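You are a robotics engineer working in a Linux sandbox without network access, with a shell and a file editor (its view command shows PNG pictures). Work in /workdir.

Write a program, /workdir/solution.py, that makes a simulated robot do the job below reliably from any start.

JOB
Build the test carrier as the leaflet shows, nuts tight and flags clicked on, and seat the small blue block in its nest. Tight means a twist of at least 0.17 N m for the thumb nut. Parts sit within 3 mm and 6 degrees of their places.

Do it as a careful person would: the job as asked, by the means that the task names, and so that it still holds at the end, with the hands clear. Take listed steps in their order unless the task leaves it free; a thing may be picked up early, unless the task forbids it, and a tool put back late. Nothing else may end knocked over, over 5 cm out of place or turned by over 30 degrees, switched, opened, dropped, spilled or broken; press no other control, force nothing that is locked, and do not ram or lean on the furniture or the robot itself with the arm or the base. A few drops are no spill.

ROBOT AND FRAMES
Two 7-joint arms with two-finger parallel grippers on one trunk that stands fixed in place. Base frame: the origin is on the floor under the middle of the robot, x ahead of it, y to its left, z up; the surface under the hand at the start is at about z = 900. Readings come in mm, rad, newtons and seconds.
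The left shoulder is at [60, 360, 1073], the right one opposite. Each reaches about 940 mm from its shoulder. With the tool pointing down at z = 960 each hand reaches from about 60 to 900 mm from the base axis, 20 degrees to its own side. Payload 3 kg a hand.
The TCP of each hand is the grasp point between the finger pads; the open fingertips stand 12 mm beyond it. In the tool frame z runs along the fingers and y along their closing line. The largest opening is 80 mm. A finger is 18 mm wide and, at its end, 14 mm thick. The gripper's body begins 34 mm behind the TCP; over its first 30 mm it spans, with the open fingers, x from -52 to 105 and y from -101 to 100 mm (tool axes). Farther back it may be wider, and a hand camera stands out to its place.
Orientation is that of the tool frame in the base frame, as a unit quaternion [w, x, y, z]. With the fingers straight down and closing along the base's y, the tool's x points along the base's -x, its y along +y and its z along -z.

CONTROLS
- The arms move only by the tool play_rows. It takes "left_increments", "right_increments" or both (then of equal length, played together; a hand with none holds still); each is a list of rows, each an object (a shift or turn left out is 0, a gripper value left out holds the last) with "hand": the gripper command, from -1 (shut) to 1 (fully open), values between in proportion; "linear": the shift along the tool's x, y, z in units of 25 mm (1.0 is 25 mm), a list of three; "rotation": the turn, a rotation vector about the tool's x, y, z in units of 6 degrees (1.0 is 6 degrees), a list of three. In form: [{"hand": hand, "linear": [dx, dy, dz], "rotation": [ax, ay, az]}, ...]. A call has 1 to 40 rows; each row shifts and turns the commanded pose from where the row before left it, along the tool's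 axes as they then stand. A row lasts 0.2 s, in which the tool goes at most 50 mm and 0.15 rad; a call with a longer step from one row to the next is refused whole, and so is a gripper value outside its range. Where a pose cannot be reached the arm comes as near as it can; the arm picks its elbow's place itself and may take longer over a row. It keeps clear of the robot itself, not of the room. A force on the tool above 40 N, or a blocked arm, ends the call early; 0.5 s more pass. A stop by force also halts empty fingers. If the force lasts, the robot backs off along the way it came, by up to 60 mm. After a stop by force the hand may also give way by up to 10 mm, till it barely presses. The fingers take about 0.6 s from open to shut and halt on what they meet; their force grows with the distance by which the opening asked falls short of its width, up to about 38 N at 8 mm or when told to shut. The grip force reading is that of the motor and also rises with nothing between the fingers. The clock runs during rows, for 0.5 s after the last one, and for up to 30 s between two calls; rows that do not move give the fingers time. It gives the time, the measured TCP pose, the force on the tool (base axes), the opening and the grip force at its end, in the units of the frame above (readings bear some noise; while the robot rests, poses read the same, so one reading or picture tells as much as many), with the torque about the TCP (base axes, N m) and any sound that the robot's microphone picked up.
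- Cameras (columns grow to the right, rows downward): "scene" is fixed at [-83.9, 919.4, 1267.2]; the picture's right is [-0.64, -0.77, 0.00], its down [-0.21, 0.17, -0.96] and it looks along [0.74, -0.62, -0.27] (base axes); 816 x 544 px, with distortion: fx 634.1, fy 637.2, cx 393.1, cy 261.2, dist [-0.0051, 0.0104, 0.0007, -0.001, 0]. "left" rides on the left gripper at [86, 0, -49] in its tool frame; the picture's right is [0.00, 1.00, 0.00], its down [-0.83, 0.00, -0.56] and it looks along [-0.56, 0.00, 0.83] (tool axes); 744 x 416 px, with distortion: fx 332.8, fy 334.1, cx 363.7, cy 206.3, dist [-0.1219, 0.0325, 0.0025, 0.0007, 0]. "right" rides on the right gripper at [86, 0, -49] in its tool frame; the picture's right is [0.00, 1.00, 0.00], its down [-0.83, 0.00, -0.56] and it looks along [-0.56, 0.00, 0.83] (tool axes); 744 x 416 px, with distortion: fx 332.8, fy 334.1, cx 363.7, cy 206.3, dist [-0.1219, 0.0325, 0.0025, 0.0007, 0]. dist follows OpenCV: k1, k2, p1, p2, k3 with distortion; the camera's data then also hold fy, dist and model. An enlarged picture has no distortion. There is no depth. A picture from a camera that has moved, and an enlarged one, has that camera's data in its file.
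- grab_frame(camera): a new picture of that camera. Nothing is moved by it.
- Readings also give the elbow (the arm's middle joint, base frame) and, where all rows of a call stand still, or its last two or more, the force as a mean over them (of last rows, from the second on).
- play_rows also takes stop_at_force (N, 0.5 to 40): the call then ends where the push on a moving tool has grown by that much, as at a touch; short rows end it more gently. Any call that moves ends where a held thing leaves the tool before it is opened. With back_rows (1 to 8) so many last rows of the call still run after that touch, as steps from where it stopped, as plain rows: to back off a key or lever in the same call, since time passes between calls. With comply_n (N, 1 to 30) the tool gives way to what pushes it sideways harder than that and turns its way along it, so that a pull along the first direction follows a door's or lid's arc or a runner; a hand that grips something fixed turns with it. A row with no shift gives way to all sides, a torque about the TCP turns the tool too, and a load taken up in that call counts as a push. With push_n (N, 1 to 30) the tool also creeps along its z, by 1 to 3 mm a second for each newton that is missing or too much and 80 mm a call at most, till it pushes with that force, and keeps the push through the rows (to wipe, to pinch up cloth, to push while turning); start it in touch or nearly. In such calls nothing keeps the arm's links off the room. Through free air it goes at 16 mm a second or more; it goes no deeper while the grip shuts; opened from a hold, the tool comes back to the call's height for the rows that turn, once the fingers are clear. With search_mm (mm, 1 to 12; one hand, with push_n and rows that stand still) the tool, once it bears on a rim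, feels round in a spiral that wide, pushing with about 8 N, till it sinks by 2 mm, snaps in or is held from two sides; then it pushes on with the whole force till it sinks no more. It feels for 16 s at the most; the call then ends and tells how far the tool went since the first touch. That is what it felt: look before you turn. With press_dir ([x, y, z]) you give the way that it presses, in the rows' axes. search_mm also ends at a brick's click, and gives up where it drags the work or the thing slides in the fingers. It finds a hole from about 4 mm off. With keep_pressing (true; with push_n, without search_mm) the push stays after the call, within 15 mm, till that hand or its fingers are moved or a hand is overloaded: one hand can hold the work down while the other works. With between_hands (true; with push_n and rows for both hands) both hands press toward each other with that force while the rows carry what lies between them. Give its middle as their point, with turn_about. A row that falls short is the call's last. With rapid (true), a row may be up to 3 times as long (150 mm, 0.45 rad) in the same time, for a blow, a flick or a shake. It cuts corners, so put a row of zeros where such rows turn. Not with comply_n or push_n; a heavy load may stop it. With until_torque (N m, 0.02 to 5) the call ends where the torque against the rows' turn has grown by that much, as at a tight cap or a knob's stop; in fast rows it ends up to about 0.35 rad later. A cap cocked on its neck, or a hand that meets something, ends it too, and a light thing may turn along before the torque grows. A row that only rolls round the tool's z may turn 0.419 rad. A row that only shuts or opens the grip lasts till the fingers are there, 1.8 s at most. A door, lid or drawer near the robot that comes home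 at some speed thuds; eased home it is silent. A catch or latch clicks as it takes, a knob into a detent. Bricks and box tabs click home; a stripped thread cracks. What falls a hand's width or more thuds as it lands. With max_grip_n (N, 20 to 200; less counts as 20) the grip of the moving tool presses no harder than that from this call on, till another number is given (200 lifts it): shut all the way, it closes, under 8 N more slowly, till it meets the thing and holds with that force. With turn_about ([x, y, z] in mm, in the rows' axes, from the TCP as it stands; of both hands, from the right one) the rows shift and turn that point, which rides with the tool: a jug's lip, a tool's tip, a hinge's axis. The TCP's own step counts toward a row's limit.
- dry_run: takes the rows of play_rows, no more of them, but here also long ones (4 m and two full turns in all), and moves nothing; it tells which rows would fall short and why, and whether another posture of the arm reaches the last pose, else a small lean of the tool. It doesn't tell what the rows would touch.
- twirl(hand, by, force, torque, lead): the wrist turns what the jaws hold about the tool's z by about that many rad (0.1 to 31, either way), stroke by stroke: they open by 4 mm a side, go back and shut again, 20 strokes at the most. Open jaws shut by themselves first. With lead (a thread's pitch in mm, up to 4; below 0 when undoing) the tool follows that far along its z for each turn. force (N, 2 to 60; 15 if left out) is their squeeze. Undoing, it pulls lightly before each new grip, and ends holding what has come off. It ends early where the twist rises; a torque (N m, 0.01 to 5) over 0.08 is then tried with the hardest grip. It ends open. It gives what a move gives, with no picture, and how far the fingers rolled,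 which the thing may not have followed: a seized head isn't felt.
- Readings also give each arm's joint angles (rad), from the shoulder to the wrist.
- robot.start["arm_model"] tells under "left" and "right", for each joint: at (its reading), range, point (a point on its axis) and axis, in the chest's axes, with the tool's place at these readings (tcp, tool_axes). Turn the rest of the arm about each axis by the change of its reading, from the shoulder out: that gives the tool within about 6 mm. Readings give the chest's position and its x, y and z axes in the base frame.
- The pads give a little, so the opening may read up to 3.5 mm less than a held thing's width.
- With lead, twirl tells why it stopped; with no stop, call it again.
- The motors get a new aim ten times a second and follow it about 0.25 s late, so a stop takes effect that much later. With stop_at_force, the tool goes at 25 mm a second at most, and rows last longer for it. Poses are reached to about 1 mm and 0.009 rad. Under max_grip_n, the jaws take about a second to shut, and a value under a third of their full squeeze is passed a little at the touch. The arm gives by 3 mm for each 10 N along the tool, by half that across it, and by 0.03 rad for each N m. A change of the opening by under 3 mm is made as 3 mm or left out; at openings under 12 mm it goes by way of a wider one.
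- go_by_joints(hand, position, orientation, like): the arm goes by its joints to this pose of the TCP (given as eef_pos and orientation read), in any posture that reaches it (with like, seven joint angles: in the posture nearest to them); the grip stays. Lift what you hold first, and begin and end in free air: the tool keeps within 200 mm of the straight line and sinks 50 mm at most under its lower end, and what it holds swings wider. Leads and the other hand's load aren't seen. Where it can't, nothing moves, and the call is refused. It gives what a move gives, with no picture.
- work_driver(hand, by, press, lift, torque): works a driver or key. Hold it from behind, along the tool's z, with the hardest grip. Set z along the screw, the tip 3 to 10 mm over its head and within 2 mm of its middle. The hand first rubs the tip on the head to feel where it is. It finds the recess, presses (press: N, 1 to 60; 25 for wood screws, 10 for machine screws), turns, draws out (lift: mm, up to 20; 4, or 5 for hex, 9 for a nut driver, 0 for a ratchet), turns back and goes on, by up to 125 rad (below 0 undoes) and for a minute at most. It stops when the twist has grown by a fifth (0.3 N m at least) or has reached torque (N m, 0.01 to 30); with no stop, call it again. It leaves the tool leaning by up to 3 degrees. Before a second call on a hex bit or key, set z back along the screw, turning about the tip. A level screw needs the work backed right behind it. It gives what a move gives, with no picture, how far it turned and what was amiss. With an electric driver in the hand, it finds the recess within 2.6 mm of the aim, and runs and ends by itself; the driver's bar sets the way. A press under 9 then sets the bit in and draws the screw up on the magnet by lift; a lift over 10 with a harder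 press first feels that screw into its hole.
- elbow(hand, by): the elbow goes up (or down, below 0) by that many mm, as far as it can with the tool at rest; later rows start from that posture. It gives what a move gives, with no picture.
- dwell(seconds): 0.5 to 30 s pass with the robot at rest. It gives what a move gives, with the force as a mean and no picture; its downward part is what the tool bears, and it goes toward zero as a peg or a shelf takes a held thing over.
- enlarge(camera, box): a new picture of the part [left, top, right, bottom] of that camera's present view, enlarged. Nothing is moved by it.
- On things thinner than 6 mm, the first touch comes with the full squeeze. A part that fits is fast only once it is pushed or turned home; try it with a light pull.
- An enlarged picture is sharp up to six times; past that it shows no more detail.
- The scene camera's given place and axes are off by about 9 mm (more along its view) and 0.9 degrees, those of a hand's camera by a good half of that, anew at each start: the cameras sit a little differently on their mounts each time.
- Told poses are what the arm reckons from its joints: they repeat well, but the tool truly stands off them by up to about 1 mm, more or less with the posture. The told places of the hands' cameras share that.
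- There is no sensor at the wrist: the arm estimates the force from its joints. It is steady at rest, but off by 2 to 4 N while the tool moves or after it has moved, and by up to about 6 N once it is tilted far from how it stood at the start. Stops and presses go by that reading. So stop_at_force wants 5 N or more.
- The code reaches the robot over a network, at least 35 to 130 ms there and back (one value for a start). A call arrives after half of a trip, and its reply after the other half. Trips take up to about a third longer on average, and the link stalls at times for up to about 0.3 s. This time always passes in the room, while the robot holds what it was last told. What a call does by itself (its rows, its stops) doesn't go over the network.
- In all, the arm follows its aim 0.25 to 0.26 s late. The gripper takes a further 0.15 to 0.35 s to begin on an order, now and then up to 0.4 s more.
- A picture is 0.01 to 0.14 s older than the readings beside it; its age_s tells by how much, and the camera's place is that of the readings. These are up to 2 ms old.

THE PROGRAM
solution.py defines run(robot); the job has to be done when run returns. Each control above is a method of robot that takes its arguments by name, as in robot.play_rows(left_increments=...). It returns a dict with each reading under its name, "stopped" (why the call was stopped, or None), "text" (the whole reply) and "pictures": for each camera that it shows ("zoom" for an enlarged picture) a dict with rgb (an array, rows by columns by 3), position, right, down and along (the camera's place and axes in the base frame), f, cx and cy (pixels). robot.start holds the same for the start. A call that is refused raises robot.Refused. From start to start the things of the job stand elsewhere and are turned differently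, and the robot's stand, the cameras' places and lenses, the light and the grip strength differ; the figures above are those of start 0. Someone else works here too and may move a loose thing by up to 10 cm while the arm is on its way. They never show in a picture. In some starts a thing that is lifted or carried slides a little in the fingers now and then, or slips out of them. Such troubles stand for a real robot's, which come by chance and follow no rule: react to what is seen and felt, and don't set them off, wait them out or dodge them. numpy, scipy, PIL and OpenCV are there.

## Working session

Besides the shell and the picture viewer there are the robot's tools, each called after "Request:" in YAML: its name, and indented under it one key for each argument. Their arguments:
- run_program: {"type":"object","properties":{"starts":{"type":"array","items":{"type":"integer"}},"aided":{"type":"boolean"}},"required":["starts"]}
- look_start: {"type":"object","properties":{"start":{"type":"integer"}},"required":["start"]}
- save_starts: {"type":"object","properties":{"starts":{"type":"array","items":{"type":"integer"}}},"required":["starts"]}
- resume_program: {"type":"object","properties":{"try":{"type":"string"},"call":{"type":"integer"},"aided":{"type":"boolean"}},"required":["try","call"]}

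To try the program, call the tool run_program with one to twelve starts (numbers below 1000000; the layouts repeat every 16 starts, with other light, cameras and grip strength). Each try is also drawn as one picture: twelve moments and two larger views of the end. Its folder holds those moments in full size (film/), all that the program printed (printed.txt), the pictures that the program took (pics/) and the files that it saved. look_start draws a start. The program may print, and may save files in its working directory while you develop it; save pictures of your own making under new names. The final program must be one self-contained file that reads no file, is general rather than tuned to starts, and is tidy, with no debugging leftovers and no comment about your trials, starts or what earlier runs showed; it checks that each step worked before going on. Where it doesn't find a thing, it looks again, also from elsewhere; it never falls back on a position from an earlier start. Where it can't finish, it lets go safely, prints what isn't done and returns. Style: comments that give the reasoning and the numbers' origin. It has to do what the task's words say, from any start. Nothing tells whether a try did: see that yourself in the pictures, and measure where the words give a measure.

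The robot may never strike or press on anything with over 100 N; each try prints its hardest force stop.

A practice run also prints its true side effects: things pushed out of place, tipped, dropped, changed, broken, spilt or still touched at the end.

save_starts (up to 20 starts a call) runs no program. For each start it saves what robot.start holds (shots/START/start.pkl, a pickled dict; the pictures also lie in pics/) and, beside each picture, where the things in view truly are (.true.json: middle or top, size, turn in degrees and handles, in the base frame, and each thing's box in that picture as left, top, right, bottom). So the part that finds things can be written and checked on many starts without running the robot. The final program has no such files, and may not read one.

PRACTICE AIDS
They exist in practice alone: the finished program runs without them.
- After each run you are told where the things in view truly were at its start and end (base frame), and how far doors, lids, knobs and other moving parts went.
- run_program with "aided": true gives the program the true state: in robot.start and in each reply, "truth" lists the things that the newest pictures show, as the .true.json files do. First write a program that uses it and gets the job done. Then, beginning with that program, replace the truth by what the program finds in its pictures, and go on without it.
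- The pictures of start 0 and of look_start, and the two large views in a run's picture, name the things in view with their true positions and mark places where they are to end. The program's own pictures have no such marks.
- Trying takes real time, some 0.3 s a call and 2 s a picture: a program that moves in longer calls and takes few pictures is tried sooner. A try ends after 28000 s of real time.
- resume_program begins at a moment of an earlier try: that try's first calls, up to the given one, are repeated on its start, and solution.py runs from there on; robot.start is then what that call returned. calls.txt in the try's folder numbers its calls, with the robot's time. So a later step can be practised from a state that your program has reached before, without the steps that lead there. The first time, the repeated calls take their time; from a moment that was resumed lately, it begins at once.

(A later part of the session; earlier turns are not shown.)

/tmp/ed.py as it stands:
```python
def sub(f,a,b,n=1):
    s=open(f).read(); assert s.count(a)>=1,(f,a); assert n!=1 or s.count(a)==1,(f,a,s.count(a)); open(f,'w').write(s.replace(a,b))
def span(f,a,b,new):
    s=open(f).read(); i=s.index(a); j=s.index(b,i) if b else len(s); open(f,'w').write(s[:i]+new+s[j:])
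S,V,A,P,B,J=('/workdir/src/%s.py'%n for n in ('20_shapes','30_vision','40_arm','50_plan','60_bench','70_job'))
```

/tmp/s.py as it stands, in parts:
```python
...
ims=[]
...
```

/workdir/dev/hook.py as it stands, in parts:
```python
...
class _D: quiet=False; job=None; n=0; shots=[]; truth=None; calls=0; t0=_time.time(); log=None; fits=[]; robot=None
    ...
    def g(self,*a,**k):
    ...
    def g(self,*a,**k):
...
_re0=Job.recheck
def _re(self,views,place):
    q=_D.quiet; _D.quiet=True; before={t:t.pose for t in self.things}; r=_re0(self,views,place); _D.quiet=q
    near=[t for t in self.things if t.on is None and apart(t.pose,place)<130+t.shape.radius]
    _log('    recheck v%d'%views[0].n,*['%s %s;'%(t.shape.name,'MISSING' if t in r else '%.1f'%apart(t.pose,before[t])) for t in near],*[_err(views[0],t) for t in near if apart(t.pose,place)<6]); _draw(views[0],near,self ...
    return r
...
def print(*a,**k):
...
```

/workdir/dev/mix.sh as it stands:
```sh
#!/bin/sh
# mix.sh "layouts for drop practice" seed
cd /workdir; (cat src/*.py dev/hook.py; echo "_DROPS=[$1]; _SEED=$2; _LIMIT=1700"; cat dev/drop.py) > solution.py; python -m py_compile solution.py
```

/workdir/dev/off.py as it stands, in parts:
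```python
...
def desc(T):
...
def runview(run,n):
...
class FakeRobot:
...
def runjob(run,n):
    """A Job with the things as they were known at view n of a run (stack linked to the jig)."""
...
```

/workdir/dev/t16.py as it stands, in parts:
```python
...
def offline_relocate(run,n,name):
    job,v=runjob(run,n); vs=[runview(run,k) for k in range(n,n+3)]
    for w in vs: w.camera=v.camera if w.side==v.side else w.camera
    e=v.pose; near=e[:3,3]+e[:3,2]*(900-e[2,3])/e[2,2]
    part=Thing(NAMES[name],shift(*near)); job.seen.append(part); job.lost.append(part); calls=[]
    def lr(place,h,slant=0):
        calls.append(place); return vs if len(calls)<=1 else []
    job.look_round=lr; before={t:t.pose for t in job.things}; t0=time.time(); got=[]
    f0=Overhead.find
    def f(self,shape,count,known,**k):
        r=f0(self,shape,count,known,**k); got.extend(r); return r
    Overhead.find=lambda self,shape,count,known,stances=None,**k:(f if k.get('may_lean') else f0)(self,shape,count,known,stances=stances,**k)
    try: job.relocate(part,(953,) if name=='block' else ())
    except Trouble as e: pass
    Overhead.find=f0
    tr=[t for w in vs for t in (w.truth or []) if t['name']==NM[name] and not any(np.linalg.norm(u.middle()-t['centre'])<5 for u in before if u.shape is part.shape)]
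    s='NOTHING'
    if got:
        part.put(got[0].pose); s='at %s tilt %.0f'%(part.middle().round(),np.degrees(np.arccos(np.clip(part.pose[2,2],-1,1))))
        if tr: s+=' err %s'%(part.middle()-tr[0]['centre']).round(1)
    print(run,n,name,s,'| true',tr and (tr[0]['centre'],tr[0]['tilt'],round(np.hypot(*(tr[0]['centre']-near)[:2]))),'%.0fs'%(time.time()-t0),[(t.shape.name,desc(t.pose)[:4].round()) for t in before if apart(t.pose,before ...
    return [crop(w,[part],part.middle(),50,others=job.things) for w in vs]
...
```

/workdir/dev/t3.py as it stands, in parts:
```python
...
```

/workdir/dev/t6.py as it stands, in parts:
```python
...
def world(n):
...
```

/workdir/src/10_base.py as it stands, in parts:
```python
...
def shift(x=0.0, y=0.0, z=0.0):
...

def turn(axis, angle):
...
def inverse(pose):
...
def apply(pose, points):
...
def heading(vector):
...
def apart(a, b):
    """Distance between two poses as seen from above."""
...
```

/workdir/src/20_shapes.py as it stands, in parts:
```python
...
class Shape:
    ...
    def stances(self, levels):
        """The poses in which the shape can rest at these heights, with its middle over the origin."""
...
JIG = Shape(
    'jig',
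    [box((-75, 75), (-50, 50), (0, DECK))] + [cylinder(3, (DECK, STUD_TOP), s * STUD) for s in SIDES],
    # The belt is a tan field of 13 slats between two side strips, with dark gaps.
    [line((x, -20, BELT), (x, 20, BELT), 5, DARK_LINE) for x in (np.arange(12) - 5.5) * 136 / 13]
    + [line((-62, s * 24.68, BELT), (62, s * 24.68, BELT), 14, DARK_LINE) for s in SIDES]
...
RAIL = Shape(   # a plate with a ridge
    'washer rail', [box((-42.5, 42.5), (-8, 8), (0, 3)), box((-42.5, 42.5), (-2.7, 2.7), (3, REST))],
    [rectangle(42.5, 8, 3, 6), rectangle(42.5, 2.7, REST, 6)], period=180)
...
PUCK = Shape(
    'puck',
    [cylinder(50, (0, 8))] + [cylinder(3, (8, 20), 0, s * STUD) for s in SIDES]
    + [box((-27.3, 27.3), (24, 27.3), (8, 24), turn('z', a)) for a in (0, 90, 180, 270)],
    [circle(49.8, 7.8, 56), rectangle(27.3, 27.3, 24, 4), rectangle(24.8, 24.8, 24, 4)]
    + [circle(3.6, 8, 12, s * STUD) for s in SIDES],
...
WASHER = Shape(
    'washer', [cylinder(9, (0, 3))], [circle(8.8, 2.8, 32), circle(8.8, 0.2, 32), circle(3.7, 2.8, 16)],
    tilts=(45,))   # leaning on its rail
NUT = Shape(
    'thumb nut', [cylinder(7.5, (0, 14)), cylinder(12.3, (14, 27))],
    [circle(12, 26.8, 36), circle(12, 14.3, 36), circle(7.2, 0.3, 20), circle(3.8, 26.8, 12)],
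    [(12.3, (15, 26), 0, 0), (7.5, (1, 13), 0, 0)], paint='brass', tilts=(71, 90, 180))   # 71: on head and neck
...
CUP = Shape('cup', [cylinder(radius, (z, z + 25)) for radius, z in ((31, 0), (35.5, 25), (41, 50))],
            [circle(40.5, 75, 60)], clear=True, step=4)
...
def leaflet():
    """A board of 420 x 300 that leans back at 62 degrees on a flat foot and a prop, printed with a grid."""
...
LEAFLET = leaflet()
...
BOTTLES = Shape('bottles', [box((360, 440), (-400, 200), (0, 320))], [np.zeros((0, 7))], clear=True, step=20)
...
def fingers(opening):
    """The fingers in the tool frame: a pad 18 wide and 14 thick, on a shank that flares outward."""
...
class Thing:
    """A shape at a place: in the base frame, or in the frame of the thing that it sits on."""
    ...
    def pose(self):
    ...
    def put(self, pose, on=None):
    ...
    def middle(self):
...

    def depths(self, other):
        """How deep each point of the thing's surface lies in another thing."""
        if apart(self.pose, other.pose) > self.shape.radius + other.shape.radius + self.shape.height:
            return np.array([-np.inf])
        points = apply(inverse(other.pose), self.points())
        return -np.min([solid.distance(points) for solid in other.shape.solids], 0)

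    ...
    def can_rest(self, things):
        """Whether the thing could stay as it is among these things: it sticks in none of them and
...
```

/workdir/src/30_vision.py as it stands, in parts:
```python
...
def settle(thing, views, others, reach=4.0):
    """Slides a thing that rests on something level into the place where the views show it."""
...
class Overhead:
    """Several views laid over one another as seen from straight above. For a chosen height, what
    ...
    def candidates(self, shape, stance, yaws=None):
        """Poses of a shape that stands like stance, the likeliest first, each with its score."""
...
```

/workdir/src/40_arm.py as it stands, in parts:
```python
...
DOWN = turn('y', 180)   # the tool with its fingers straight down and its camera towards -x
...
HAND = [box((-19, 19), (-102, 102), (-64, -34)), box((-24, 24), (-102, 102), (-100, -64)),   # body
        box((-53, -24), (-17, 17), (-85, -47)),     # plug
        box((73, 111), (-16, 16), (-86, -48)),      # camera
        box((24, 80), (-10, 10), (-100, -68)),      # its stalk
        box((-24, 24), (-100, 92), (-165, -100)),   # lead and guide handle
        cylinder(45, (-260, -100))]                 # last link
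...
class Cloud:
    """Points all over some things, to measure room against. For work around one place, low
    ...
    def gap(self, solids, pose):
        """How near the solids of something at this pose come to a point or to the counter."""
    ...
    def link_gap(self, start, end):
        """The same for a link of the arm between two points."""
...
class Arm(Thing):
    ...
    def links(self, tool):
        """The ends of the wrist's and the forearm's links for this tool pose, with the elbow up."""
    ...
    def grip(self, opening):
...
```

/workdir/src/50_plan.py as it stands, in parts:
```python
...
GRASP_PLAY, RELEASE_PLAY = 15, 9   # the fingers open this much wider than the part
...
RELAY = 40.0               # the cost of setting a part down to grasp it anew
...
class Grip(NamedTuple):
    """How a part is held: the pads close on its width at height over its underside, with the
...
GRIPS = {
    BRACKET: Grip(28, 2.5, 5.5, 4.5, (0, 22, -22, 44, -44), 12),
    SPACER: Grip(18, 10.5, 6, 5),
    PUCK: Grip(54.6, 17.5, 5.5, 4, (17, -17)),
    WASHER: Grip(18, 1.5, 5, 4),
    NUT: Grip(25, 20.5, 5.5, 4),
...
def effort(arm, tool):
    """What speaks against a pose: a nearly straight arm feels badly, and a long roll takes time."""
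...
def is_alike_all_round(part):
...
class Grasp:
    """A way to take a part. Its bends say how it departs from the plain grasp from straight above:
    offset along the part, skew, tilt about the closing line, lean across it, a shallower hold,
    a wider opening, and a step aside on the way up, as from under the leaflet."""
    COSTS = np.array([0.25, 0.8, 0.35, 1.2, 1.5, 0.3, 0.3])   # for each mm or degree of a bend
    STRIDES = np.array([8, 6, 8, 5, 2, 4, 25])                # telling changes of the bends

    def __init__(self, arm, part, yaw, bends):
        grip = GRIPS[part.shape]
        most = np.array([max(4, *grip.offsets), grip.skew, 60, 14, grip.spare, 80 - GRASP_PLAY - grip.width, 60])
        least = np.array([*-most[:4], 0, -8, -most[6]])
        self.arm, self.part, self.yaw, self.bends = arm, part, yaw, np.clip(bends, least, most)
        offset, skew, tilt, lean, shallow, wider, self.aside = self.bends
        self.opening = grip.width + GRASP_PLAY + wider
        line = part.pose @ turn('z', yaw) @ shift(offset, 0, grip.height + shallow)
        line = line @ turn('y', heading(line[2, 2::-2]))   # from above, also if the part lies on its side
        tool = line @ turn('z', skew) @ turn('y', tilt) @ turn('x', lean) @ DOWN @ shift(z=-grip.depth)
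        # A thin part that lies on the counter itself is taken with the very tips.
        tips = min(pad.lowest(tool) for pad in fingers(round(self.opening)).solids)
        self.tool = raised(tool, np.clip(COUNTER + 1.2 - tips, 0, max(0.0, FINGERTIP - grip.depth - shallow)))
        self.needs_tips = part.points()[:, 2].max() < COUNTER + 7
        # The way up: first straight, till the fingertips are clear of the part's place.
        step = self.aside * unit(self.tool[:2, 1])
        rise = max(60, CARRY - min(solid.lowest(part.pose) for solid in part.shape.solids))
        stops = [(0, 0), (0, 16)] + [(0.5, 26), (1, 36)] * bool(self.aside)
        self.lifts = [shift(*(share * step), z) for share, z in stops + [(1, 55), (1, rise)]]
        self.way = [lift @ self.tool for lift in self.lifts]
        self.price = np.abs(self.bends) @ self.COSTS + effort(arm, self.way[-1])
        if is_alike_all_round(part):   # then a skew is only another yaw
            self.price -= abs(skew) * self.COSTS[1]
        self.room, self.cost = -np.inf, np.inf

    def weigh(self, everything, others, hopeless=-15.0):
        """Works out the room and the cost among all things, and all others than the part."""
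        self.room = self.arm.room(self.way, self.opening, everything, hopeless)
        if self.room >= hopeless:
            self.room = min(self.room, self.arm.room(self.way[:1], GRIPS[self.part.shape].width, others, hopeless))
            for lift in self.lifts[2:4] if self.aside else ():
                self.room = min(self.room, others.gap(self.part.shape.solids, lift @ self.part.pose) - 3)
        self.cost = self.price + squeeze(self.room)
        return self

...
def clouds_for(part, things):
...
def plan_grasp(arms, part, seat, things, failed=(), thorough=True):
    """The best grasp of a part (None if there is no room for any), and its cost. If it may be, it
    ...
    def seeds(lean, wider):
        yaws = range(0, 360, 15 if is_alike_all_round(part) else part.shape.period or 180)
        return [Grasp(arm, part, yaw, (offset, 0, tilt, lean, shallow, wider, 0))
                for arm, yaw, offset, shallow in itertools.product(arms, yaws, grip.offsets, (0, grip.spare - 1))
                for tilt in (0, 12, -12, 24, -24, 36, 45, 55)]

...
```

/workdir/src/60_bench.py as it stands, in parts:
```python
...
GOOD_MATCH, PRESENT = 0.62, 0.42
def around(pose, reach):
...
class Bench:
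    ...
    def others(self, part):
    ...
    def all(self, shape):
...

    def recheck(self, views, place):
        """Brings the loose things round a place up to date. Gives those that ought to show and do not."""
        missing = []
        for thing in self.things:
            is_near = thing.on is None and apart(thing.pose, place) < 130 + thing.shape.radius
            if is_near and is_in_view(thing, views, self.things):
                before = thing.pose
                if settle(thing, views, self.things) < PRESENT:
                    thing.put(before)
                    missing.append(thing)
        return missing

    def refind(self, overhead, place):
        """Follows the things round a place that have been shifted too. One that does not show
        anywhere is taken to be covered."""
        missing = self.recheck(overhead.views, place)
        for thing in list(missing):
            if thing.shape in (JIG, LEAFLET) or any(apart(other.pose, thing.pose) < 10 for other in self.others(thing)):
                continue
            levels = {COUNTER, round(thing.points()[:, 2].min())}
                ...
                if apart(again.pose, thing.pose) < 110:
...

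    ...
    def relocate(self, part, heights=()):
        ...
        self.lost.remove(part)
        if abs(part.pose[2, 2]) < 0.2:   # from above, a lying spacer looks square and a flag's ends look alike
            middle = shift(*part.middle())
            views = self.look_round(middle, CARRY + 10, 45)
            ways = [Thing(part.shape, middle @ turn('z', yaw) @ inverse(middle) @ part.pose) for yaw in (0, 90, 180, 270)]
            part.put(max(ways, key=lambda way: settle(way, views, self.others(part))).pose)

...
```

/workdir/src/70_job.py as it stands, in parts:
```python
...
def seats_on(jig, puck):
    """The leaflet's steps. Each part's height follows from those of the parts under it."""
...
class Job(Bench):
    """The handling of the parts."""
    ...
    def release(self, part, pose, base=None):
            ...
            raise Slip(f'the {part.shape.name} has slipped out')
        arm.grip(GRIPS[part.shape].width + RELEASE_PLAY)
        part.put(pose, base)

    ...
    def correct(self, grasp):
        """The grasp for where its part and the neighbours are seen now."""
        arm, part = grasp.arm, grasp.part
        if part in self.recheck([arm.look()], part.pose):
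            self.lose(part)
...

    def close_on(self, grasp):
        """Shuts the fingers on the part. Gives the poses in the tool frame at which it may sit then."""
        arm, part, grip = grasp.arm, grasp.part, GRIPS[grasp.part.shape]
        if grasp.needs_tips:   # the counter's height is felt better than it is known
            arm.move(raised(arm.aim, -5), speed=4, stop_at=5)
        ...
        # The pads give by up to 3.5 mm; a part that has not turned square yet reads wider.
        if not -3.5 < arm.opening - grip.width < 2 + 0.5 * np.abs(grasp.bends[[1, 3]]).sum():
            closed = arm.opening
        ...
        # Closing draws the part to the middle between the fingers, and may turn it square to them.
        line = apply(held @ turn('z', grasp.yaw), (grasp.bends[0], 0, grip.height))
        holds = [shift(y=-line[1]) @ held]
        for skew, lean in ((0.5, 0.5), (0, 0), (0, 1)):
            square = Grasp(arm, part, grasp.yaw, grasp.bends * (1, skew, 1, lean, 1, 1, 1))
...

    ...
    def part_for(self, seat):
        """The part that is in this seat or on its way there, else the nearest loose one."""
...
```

View /tmp/a.png

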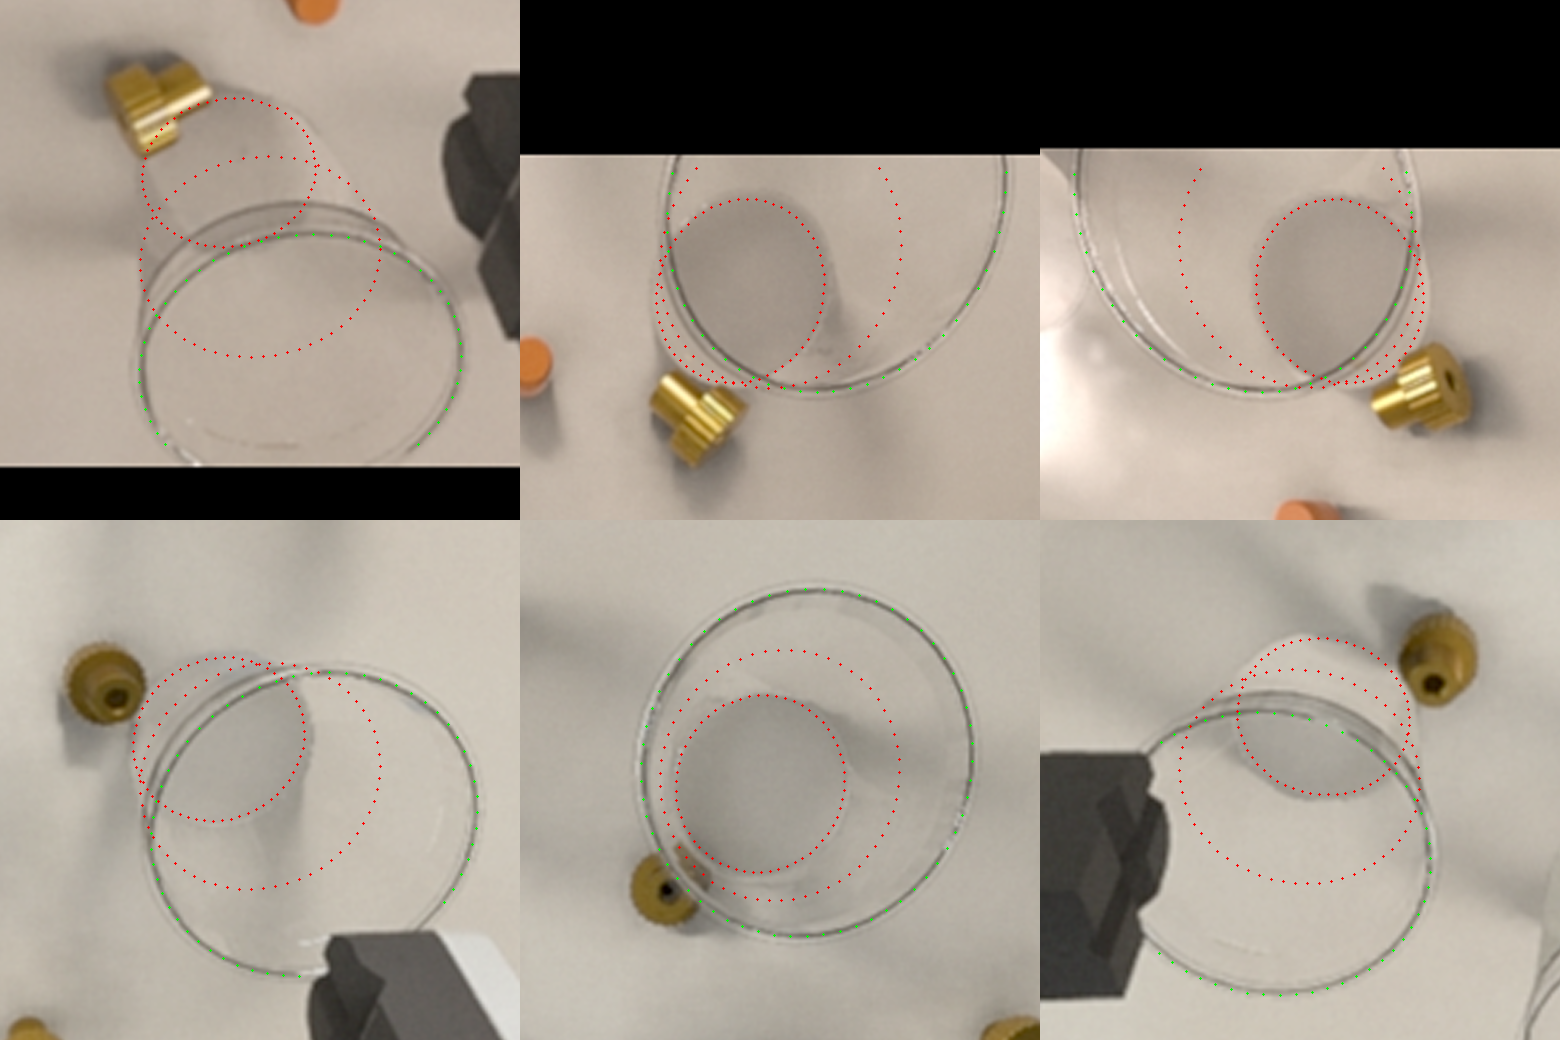

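```bash
cd /workdir; export OMP_NUM_THREADS=1 OPENBLAS_NUM_THREADS=1; cat > /tmp/e4.py <<'EOF'
exec(open('/tmp/ed.py').read())
sub(B,'def recheck(self, views, place):','def recheck(self, views, place, least=PRESENT):')
sub(B,'if settle(thing, views, self.things) < PRESENT:','if settle(thing, views, self.things) < least:')
sub(B,'missing = self.recheck(overhead.views, place)','missing = self.recheck(overhead.views, place, GOOD_MATCH)')
sub('/workdir/dev/hook.py','def _re(self,views,place):','def _re(self,views,place,*a):')
sub('/workdir/dev/hook.py','r=_re0(self,views,place)','r=_re0(self,views,place,*a)')
sub(S,'''    def depths(self, other):''','''    def is_lying(self):
        return abs(self.pose[2, 2]) < 0.5

    def depths(self, other):''')
sub(P,'''    a wider opening, and a step aside on the way up, as from under the leaflet."""''','''    a wider opening, and a step aside on the way up, as from under the leaflet. A part that lies
    close along something can be taken by its ends, at a yaw of 90 or 270, and laid in the open."""''')
sub(P,'''        grip = GRIPS[part.shape]
        most = np.array(''','''        self.is_by_ends, length = part.is_lying() and yaw % 180 > 0, part.shape.height
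        self.grip = grip = Grip(length, length / 2, 5, 0) if self.is_by_ends else GRIPS[part.shape]
        most = np.array(''')
sub(P,'''        line = part.pose @ turn('z', yaw) @ shift(offset, 0, grip.height + shallow)
        line = line @ turn('y', heading(line[2, 2::-2]))   # from above, also if the part lies on its side
        tool = line @ turn('z', skew) @ turn('y', tilt) @ turn('x', lean) @ DOWN @ shift(z=-grip.depth)
''','''        line = part.pose @ turn('z', yaw - 90 * self.is_by_ends) @ shift(offset, 0, grip.height + shallow)
        line = line @ turn('y', heading(line[2, 2::-2]))   # from above, also if the part lies on its side
        self.pinch = apply(inverse(part.pose), line[:3, 3])
        tool = line @ turn('z', skew + 90 * self.is_by_ends) @ turn('y', tilt) @ turn('x', lean)
        tool = tool @ DOWN @ shift(z=-grip.depth)
''')
sub(P,'GRIPS[self.part.shape].width, others','self.grip.width, others')
sub(P,'''        self.price = np.abs(self.bends) @ self.COSTS + effort(arm, self.way[-1])
''','''        self.price = np.abs(self.bends) @ self.COSTS + effort(arm, self.way[-1]) + 4 * RELAY * self.is_by_ends
''')
sub(P,'''        yaws = range(0, 360, 15 if is_alike_all_round(part) else part.shape.period or 180)
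''','''        yaws = range(0, 360, 15 if is_alike_all_round(part) else part.shape.period or 180 - 90 * part.is_lying())
''')
sub(J,'''        arm, part, grip = grasp.arm, grasp.part, GRIPS[grasp.part.shape]
''','''        arm, part = grasp.arm, grasp.part
''')
sub(J,'''        if not -3.5 < arm.opening - grip.width < 2''','''        if not -3.5 < arm.opening - grasp.grip.width < 2''')
sub(J,'''        line = apply(held @ turn('z', grasp.yaw), (grasp.bends[0], 0, grip.height))
        holds = [shift(y=-line[1]) @ held]
''','''        holds = [shift(y=-apply(held, grasp.pinch)[1]) @ held]
''')
sub(J,'''        arm.grip(GRIPS[part.shape].width + RELEASE_PLAY)
        part.put(pose, base)''','''        arm.grip(max(GRIPS[part.shape].width, arm.opening) + RELEASE_PLAY)
        part.put(pose, base)''')
sub(B,'if abs(part.pose[2, 2]) < 0.2:   # from above','if part.is_lying():   # from above')
EOF
python /tmp/e4.py; cat dev/t15.py; python dev/t16.py 023_start67 12
```

```text
exec(open('/workdir/dev/t6.py').read().split("if __name__=='__main__':\n  st")[0])
class R:
    def __init__(s,n): s.start=pickle.load(open(f'shots/{n}/start.pkl','rb'))
for n in map(int,sys.argv[1:]) if sys.argv[1:] else range(16):
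    T=world(n); job=Job(R(n)); job.seen=T; arms=job.arms
    V,c=survey(n); V=V[:8]
    for h in c: c[h].local=C[n][h]
    job.bare_spots=Overhead(V,*WORK_AREA,[T[-1]]).bare_spots([t for t in T if t.shape in GRIPS])
    st=job.all(LEAFLET)[0]; T.append(Thing(BOTTLES,turn("z",-heading(st.pose[:,0])),st)); jig=job.all(JIG)[0]; puck=job.all(PUCK)[0]; out=[]; t0=time.time()
    for seat in seats_on(jig,puck):
        part=job.part_for(seat)
        for rep in range(2):
            g,_=plan_grasp(arms,part,seat,T)
            others=Cloud(job.others(part),seat.pose)
            if g is None: out.append(part.shape.name+':NONE'); break
            held=inverse(g.tool)@part.pose; pl,c=plan_placing(g.arm,held,seat,others)
            b=''.join(' %s%.0f'%(k,v) for k,v in zip(('o','sk','t','ln','sh','w','side'),g.bends) if abs(v)>=0.8 and not(k=='o' and part is puck) and not (k=='sk' and not part.shape.period))
            s='%s %s'%(part.shape.name.split()[-1][:3],g.arm.side[0].upper())+b+(' R%.0f'%g.room if g.room<7 else '')+(' RELAY' if c>RELAY else (' d%.0f'%pl[1] if pl[1]>7 else '')+(' c%.0f'%c if c>12 else ''))
            if len(s)>6: out.append(s)
            if c<=RELAY: break
            old=part.pose; part.local,part.on=held,g.arm; t1=time.time()
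            keep=g.arm.readings; g.arm.readings=dict(keep); g.arm.readings[g.arm.side+'_eef_pos']=g.way[-1][:3,3]
            tool,short=plan_staging(arms,part,seat,job.others(part),job.bare_spots); g.arm.readings=keep
            part.put(tool@held); out.append('->%s %.0fs'%(desc(part.pose)[[0,1,3]].round(),time.time()-t1))
        part.put(seat.pose@shift(z=-6*(seat.shape is NUT)),seat.base)
        if seat.shape in (NUT,FLAG):
            a,f,l=job.free_rolls(part,28 if seat.shape is NUT else 37.6,33 if seat.shape is NUT else 2)
            if f-l<280: out.append('%s span %s %.0f..%.0f'%(seat.shape.name[-4:],a.side[0],f,l))
    print(n,'%.0fs'%(time.time()-t0),' | '.join(out),flush=True)
023_start67 12 thumb nut at [682.  20. 911.] tilt 71 err [-3.6 -3.7  0.5] | true ([686.0, 24.0, 911.0], 72, 123) 13s [('cup', array([711.,  57., 900.,   0.])), ('spacer', array([ 755., -119.,  900.,    0.]))]
```

```bash
cd /workdir; export OMP_NUM_THREADS=1 OPENBLAS_NUM_THREADS=1; cat > /tmp/c2.py <<'EOF'
exec(open('/workdir/dev/off.py').read())
run='023_start67'
job,v=runjob(run,12); vs=[runview(run,k) for k in range(12,15)]
e=v.pose; near=shift(*(e[:3,3]+e[:3,2]*(900-e[2,3])/e[2,2]))
oh=Overhead(vs,*around(near,232),job.all(LEAFLET)); job.refind(oh,near)
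print([(t.pose[:3,3]) for t in job.all(CUP)])
for st in NUT.stances([900]):
    for pose,score in itertools.islice(oh.candidates(NUT,st),3):
        t=Thing(NUT,pose); a=t.middle(); ok=t.can_rest(job.things); m=settle(t,vs,job.things); print('%.0f'%np.degrees(np.arccos(st[2,2])),a,'%.2f'%score,ok,'%.2f'%m,t.middle(),desc(t.pose)[3:],t.can_rest(job.things))
for w in vs:
    t=Thing(NUT,shift(686,24,0)@turn('z',-40)@NUT.stances([900])[1]); m=settle(t,[w],job.things); print(m,t.middle(),desc(t.pose))
t=Thing(NUT,shift(686,24,0)@turn('z',-40)@NUT.stances([900])[1]); m=settle(t,vs,job.things); print(m,t.middle(),desc(t.pose),t.can_rest(job.things))
EOF
python /tmp/c2.py 2>&1 | grep -v Warn
```

```text
[array([711.34,  57.34, 900.  ]), array([701.19, 170.43, 900.  ])]
0 [685.28  18.82 913.5 ] 0.60 True 0.49 [685.18  19.07 913.5 ] [-0.04  0.    0.  ] True
0 [ 749.28 -115.18  913.5 ] 0.26 False 0.43 [ 746.74 -116.13  913.5 ] [ 0.02 -0.    0.  ] False
71 [683.28  20.82 911.49] 0.71 True 0.51 [683.5   20.97 911.49] [-49.62  71.     0.  ] True
90 [687.28  22.82 912.3 ] 0.66 True 0.47 [687.12  21.87 912.3 ] [-166.85   90.      0.  ] True
180 [689.28  20.82 913.5 ] 0.65 True 0.50 [689.52  20.34 913.5 ] [-179.93   -0.   -180.  ] True
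180 [637.28  50.82 913.5 ] 0.26 False 0.47 [635.68  51.55 913.5 ] [-179.98   -0.    180.  ] False
0.6880733944954128 [684.15  22.96 911.49] [676.15  32.91 907.09 -51.24  71.     0.  ]
0.5566037735849056 [684.74  23.18 911.49] [676.03  32.52 907.09 -47.02  71.     0.  ]
0.5480769230769231 [684.83  22.12 911.49] [675.52  30.85 907.09 -43.16  71.     0.  ]
0.6435331230283912 [685.27  23.25 911.49] [677.1   33.05 907.09 -50.15  71.     0.  ] True
```

```bash
cd /workdir; export OMP_NUM_THREADS=1 OPENBLAS_NUM_THREADS=1; cat > /tmp/e5.py <<'EOF'
exec(open('/tmp/ed.py').read())
sub(B,'''            ways = [Thing(part.shape, middle @ turn('z', yaw) @ inverse(middle) @ part.pose) for yaw in (0, 90, 180, 270)]
''','''            ways = [Thing(part.shape, middle @ turn('z', yaw) @ inverse(middle) @ part.pose @ shift(y=aside))
                    for yaw in (0, 90, 180, 270) for aside in (0, 3, -3)]
''')
EOF
python /tmp/e5.py; cat > dev/t18.py <<'EOF'
# graspability of fallen parts: t18.py seed layouts...
exec(open('/workdir/dev/t6.py').read().split("if __name__=='__main__':\n  st")[0])
import warnings; warnings.simplefilter('ignore')
rng=np.random.default_rng(int(sys.argv[1])); tot=0; bad=0
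for n in map(int,sys.argv[2:]):
    T=world(n); job=Job(FakeRobot(n)); job.seen=T; arms=job.arms
    st=job.all(LEAFLET)[0]; T.append(Thing(BOTTLES,turn("z",-heading(st.pose[:,0])),st)); jig=job.all(JIG)[0]; puck=job.all(PUCK)[0]
    for seat in seats_on(jig,puck):
        part=job.part_for(seat); home=part.pose
        for rep in range(2):
            stances=part.shape.stances([900]); s=stances[rng.integers(len(stances))] if part.shape is not WASHER else stances[0]
            a=rng.uniform(0,360); far=rng.uniform(0,110) if abs(s[2,2])<.5 or part.shape is WASHER else rng.uniform(0,35); yaw=a+90+rng.normal()*25 if abs(s[2,2])<.5 else heading(home[:,0])+rng.normal()*15
            last=None; hit=None
            for d in np.arange(0,far+1,1.5):
                part.put(shift(*home[:2,3])@turn('z',a)@shift(d)@turn('z',yaw-a)@s)
                h=[o for o in job.others(part) if part.depths(o).max()>0]
                if not h: last=part.pose
                elif last is not None: hit=h[0]; break
            if last is None: continue
            part.put(last); t0=time.time(); g,c=plan_grasp(arms,part,seat,T); tot+=1; note=''
            if not g or g.room<0:
                for o in job.others(part):
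                    if o.shape in GRIPS and o.on is None and apart(o.pose,part.pose)<130:
                        f,_=plan_grasp(arms,part,seat,job.others(o))
                        if f and f.room>2: note='freed by '+o.shape.name; break
            bad+=(not g and not note)
            if not g or g.room<0 or g.is_by_ends: print(n,part.shape.name,'tilt %.0f'%np.degrees(np.arccos(s[2,2])),part.middle().round(),'hit',hit and hit.shape.name,'NONE' if not g else 'room %.1f ends %s'%(g.room,g.is_by_ends),note,'near',[(o.shape.name,round(-part.depths(o).max())) for o in job.others(part) if part.depths(o).max()>-25],'%.0fs'%(time.time()-t0),flush=True)
        part.put(seat.pose@shift(z=-6*(seat.shape is NUT)),seat.base)
print('total',tot,'bad',bad)
EOF
(timeout 560 python dev/t18.py 1 0 1 2 3 4 5 6 7 > /tmp/m1.txt 2>&1 &  timeout 560 python dev/t18.py 2 8 9 10 11 12 13 14 15 > /tmp/m2.txt 2>&1; wait); cat /tmp/m1.txt /tmp/m2.txt
```

```text
0 washer tilt 0 [537. 113. 902.] hit None NONE  near [('washer rail', 0)] 9s
2 spacer tilt 90 [701. 166. 909.] hit None NONE  near [('cup', 12), ('cup', 24)] 13s
3 washer tilt 0 [471. -14. 902.] hit jig NONE  near [('jig', 0), ('washer rail', 16)] 48s
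3 washer tilt 0 [438.  -3. 902.] hit None NONE  near [('washer rail', 0)] 37s
3 washer tilt 0 [470.  28. 902.] hit jig room -2.0 ends False  near [('jig', 1), ('washer rail', 24)] 17s
4 washer tilt 0 [458. 109. 902.] hit None NONE  near [('washer rail', 0)] 21s
4 washer tilt 0 [479.  75. 902.] hit None NONE  near [('washer rail', 0)] 22s
5 bracket tilt 0 [643. 179. 902.] hit None room -1.4 ends False  near [('spacer', 19), ('bracket rest', 0)] 28s
5 washer tilt 0 [507.  59. 902.] hit None room -1.3 ends False  near [('jig', 5)] 46s
8 spacer tilt 90 [550. 122. 909.] hit None room 7.7 ends True  near [('jig', 17)] 2s
8 washer tilt 0 [544. 242. 902.] hit None room -1.0 ends False  near [('jig', 11), ('washer rail', 4)] 27s
8 thumb nut tilt 71 [674. 260. 911.] hit jig NONE  near [('jig', 0)] 17s
8 thumb nut tilt 180 [719. 229. 914.] hit None NONE  near [('block', 8)] 44s
9 washer tilt 0 [375. 123. 902.] hit None NONE  near [('washer rail', 0)] 14s
10 spacer tilt 90 [727. 173. 909.] hit None NONE  near [] 8s
10 spacer tilt 90 [806.  54. 909.] hit block NONE  near [('block', 0)] 31s
11 washer tilt 0 [471. 127. 902.] hit jig room -1.6 ends False  near [('jig', 1), ('washer rail', 20)] 43s
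11 washer tilt 0 [432. 160. 902.] hit None NONE  near [('washer rail', 0)] 28s
11 washer tilt 0 [427. 134. 902.] hit None NONE  near [('washer rail', 0)] 15s
12 washer tilt 0 [520. 137. 902.] hit jig room -0.7 ends False  near [('jig', 0), ('washer rail', 22)] 27s
12 washer tilt 0 [497.  62. 902.] hit None room -1.0 ends False  near [('jig', 19)] 27s
12 washer tilt 0 [481. 156. 902.] hit None room -0.2 ends False  near [('washer rail', 0)] 14s
12 washer tilt 0 [517. 100. 902.] hit jig NONE  near [('jig', 1), ('washer rail', 18)] 15s
```

```bash
cd /workdir; cp -r src /tmp/src_026a; ps aux | grep python | head -5; sed -n 1,60p dev/t6.py
```

```text
agent     9214  0.0  0.0   4320  2660 ?        S    06:55   0:00 grep python
exec(open('/workdir/dev/t3.py').read().split("if __name__")[0])
CUP1={0:(800,370),1:(800,220),2:(700,220),3:(700,170),4:(750,320),5:(750,220),6:(750,220),7:(750,270),8:(800,370),9:(650,170),10:(800,270),11:(700,320),12:(750,220),13:(700,220),14:(650,320),15:(800,170)}
LF.update({0:(630,653,-86.5),2:(540,501,-85.5)})
def world(n):
    T=truth(n); x,y=CUP1[n]
    T+=[Thing(CUP,shift(x,y,900)),Thing(CUP,shift(x+10,y-120,900)),Thing(MEASURE,shift(x+10,y+110,900))]
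    w=[t.pose for t in T if t.shape is WASHER]
    T.append(Thing(RAIL,shift(*(w[0][:2,3]+w[1][:2,3])/2,900)@turn('z',heading(w[0][:2,3]-w[1][:2,3]))))
    T.append(Thing(REST_BAR,[t.pose for t in T if t.shape is BRACKET][0]@shift(z=-13)))
    T.append(Thing(LEAFLET,shift(*LF[n][:2],900)@turn('z',LF[n][2])))
    return T
if __name__=='__main__':
  st={}
  for n in range(16):
    V,c=survey(n); V=V[:8]; T=world(n)
    for h in c: c[h].local=C[n][h]
    t0=time.time()
    O=Overhead(V,(300,1050),(-450,550),[T[-1]])
    for s in (JIG,CUP,MEASURE,RAIL,BRACKET,PUCK,BLOCK,NUT,FLAG,SPACER,WASHER):
        tr=[t for t in T if t.shape is s]; good=[];bad=[]
        for P,sc in O.candidates(s,shift(z=tr[0].pose[2,3]),len(tr)+4):
            t=Thing(s,P); q=fit([(v,t) for v in V],{t:(4,4,0,0,0,4 if s.period else 0)},(4,2.5,1.5),[T[-1]]) or 0
            d=min(apart(t.pose,u.pose) for u in tr)
            if d<5: good.append((sc,q,d,n))
            elif d>s.radius: bad.append((sc,q,n,min(T,key=lambda u:apart(t.pose,u.pose)).shape.name if min(apart(t.pose,u.pose) for u in T)<45 else str(desc(t.pose)[:2].round())))
        if len(good)<len(tr): print('MISSED',n,s.name)
        g,b=st.setdefault(s.name,([],[])); g+=good; b+=bad
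    print(n,round(time.time()-t0,1),end='; ')
  print()
  for k,(g,b) in st.items():
    g=np.array(g); print(k,'score %.2f..%.2f match %.2f..%.2f sum min %.2f (start %d) err max %.1f'%(g[:,0].min(),g[:,0].max(),g[:,1].min(),g[:,1].max(),g[:,:2].sum(1).min(),g[g[:,:2].sum(1).argmin(),3],g[:,2].max()))
    print('    ',[('%.2f %.2f'%x[:2],*x[2:]) for x in sorted(b,key=lambda x:-x[0]-x[1])[:4]])
```

```bash
cd /workdir; export OMP_NUM_THREADS=1 OPENBLAS_NUM_THREADS=1; cat > dev/t19.py <<'EOF'
exec(open('/workdir/dev/t6.py').read().split("if __name__=='__main__':\n  st")[0])
import warnings; warnings.simplefilter('ignore')
def setup(n,shape,k=0):
    T=world(n); job=Job(FakeRobot(n)); job.seen=T
    st=job.all(LEAFLET)[0]; T.append(Thing(BOTTLES,turn("z",-heading(st.pose[:,0])),st)); jig=job.all(JIG)[0]; puck=job.all(PUCK)[0]
    for seat in seats_on(jig,puck):
        part=job.part_for(seat)
        if seat.shape is shape:
            if k==0: return job,part,seat
            k-=1
        part.put(seat.pose@shift(z=-6*(seat.shape is NUT)),seat.base)
def why(g,things):
    a=g.arm; ev,ot=clouds_for(g.part,things); out={}
    out['reserve']=min(map(a.reserve,g.way))
    for t in things:
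        c=Cloud([t],g.part.pose)
        for name,f in (('hand',lambda tool:c.gap(HAND,tool)-4),('fing',lambda tool:3*(c.gap(fingers(round(g.opening)).solids,tool)-1)),('link',lambda tool:min(c.link_gap(*e) for e in a.links(tool))-6)):
            r=min(map(f,g.way))
            if r<0.5: out[name+':'+t.shape.name]=r
    return {k:round(float(v),1) for k,v in out.items()}
if __name__=='__main__':
  for n,k,xy in ((9,0,(375,123)),(0,0,(537,113)),(3,0,(438,-3)),(4,0,(458,109)),(11,1,(432,160))):
    job,part,seat=setup(n,WASHER,k); part.put(shift(*xy,900)); rail=job.all(RAIL)[0]
    print(n,'rail frame',apply(inverse(rail.pose),part.middle()).round(1),desc(rail.pose)[:4])
    cl=clouds_for(part,job.things); best=[]
    for a in job.arms:
        for yaw in heading(rail.pose[:,0])+np.array([90,270]):
            for off in (-4,4):
                g=Grasp(a,part,yaw,(off,0,0,0,0,-4,0)).weigh(*cl,-99); print('   ',a.side,round(yaw),off,'%.1f'%g.room,why(g,job.things))
EOF
python dev/t19.py
```

```text
9 rail frame [24.  -6.8  1.5] [370.5   98.5  900.    95.39]
    left 185 -4 -8.4 {'reserve': 22.8, 'fing:washer rail': -8.4}
    left 185 4 -22.8 {'reserve': 16.9, 'fing:washer rail': -21.0}
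    left 365 -4 -22.8 {'reserve': 16.9, 'fing:washer rail': -21.0}
    left 365 4 -8.4 {'reserve': 22.8, 'fing:washer rail': -8.4}
    right 185 -4 -8.4 {'reserve': 66.2, 'fing:washer rail': -8.4}
    right 185 4 -22.8 {'reserve': 66.8, 'fing:washer rail': -21.0}
    right 365 -4 -22.8 {'reserve': 53.2, 'fing:washer rail': -21.0}
    right 365 4 -8.4 {'reserve': 53.8, 'fing:washer rail': -8.4}
0 rail frame [-28.9  -4.1   1.5] [534.   142.   900.    87.88]
    left 178 -4 -13.0 {'reserve': 40.1, 'fing:washer rail': -13.0}
    left 178 4 -21.2 {'reserve': 40.4, 'fing:washer rail': -21.2}
    left 358 -4 -21.2 {'reserve': 79.6, 'fing:washer rail': -21.2}
    left 358 4 -13.0 {'reserve': 79.9, 'fing:washer rail': -13.0}
    right 178 -4 -13.0 {'reserve': 61.6, 'fing:washer rail': -13.0}
    right 178 4 -21.2 {'reserve': 62.1, 'fing:washer rail': -21.2}
    right 358 -4 -21.2 {'reserve': 57.9, 'fing:washer rail': -21.2}
    right 358 4 -13.0 {'reserve': 58.4, 'fing:washer rail': -13.0}
3 rail frame [ 3.9 -3.4  1.5] [435.5   -7.5  900.   101.73]
    left 192 -4 -18.6 {'reserve': 70.2, 'hand:puck': -5.7, 'fing:washer': -18.6, 'fing:washer rail': -15.1}
    left 192 4 -22.5 {'reserve': 70.9, 'hand:puck': -6.9, 'fing:washer': -18.6, 'fing:washer rail': -22.5}
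    left 372 -4 -22.5 {'reserve': 49.1, 'hand:puck': -2.4, 'fing:washer': -18.6, 'fing:washer rail': -22.5}
    left 372 4 -18.6 {'reserve': 49.8, 'hand:puck': -8.8, 'fing:washer': -18.6, 'fing:washer rail': -15.1}
    right 192 -4 -18.6 {'reserve': 46.4, 'hand:puck': -5.7, 'fing:washer': -18.6, 'fing:washer rail': -15.1}
    right 192 4 -22.5 {'reserve': 46.9, 'hand:puck': -6.9, 'fing:washer': -18.6, 'fing:washer rail': -22.5}
    right 372 -4 -22.5 {'reserve': 73.1, 'hand:puck': -2.4, 'fing:washer': -18.6, 'fing:washer rail': -22.5}
    right 372 4 -18.6 {'reserve': 73.6, 'hand:puck': -8.8, 'fing:washer': -18.6, 'fing:washer rail': -15.1}
4 rail frame [24.4  6.7  1.5] [469.5   86.5  900.   101.73]
    left 192 -4 -21.6 {'reserve': 58.6, 'fing:washer rail': -19.8}
    left 192 4 -8.4 {'reserve': 59.3, 'fing:washer rail': -8.4}
    left 372 -4 -8.4 {'reserve': 60.7, 'fing:washer rail': -8.4}
    left 372 4 -21.6 {'reserve': 61.4, 'fing:washer rail': -19.8}
    right 192 -4 -21.6 {'reserve': 52.7, 'fing:washer rail': -19.8}
    right 192 4 -8.4 {'reserve': 53.2, 'fing:washer rail': -8.4}
    right 372 -4 -8.4 {'reserve': 66.8, 'fing:washer rail': -8.4}
    right 372 4 -21.6 {'reserve': 67.3, 'fing:washer rail': -19.8}
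11 rail frame [45.   0.3  1.5] [434.   115.   900.    92.12]
    left 182 -4 -20.4 {'reserve': 45.1, 'hand:puck': -9.2, 'fing:washer rail': -19.9}
    left 182 4 -20.4 {'reserve': 44.2, 'hand:puck': -10.3, 'fing:washer rail': -19.9}
    left 362 -4 -20.4 {'reserve': 44.2, 'fing:washer rail': -19.9}
    left 362 4 -20.4 {'reserve': 51.0, 'hand:puck': -4.4, 'fing:washer rail': -19.9}
    right 182 -4 -20.4 {'reserve': 67.0, 'hand:puck': -9.2, 'fing:washer rail': -19.9}
    right 182 4 -20.4 {'reserve': 67.6, 'hand:puck': -10.3, 'fing:washer rail': -19.9}
    right 362 -4 -20.4 {'reserve': 52.4, 'fing:washer rail': -19.9}
    right 362 4 -20.4 {'reserve': 53.0, 'hand:puck': -4.4, 'fing:washer rail': -19.9}
```

```bash
cd /workdir; sed -i 's/if part.depths(o).max()>0\]/if part.depths(o).max()>-0.05]/' dev/t18.py; dev/mix.sh "74,75,76,77" 5; echo ok
```

```text
ok
```

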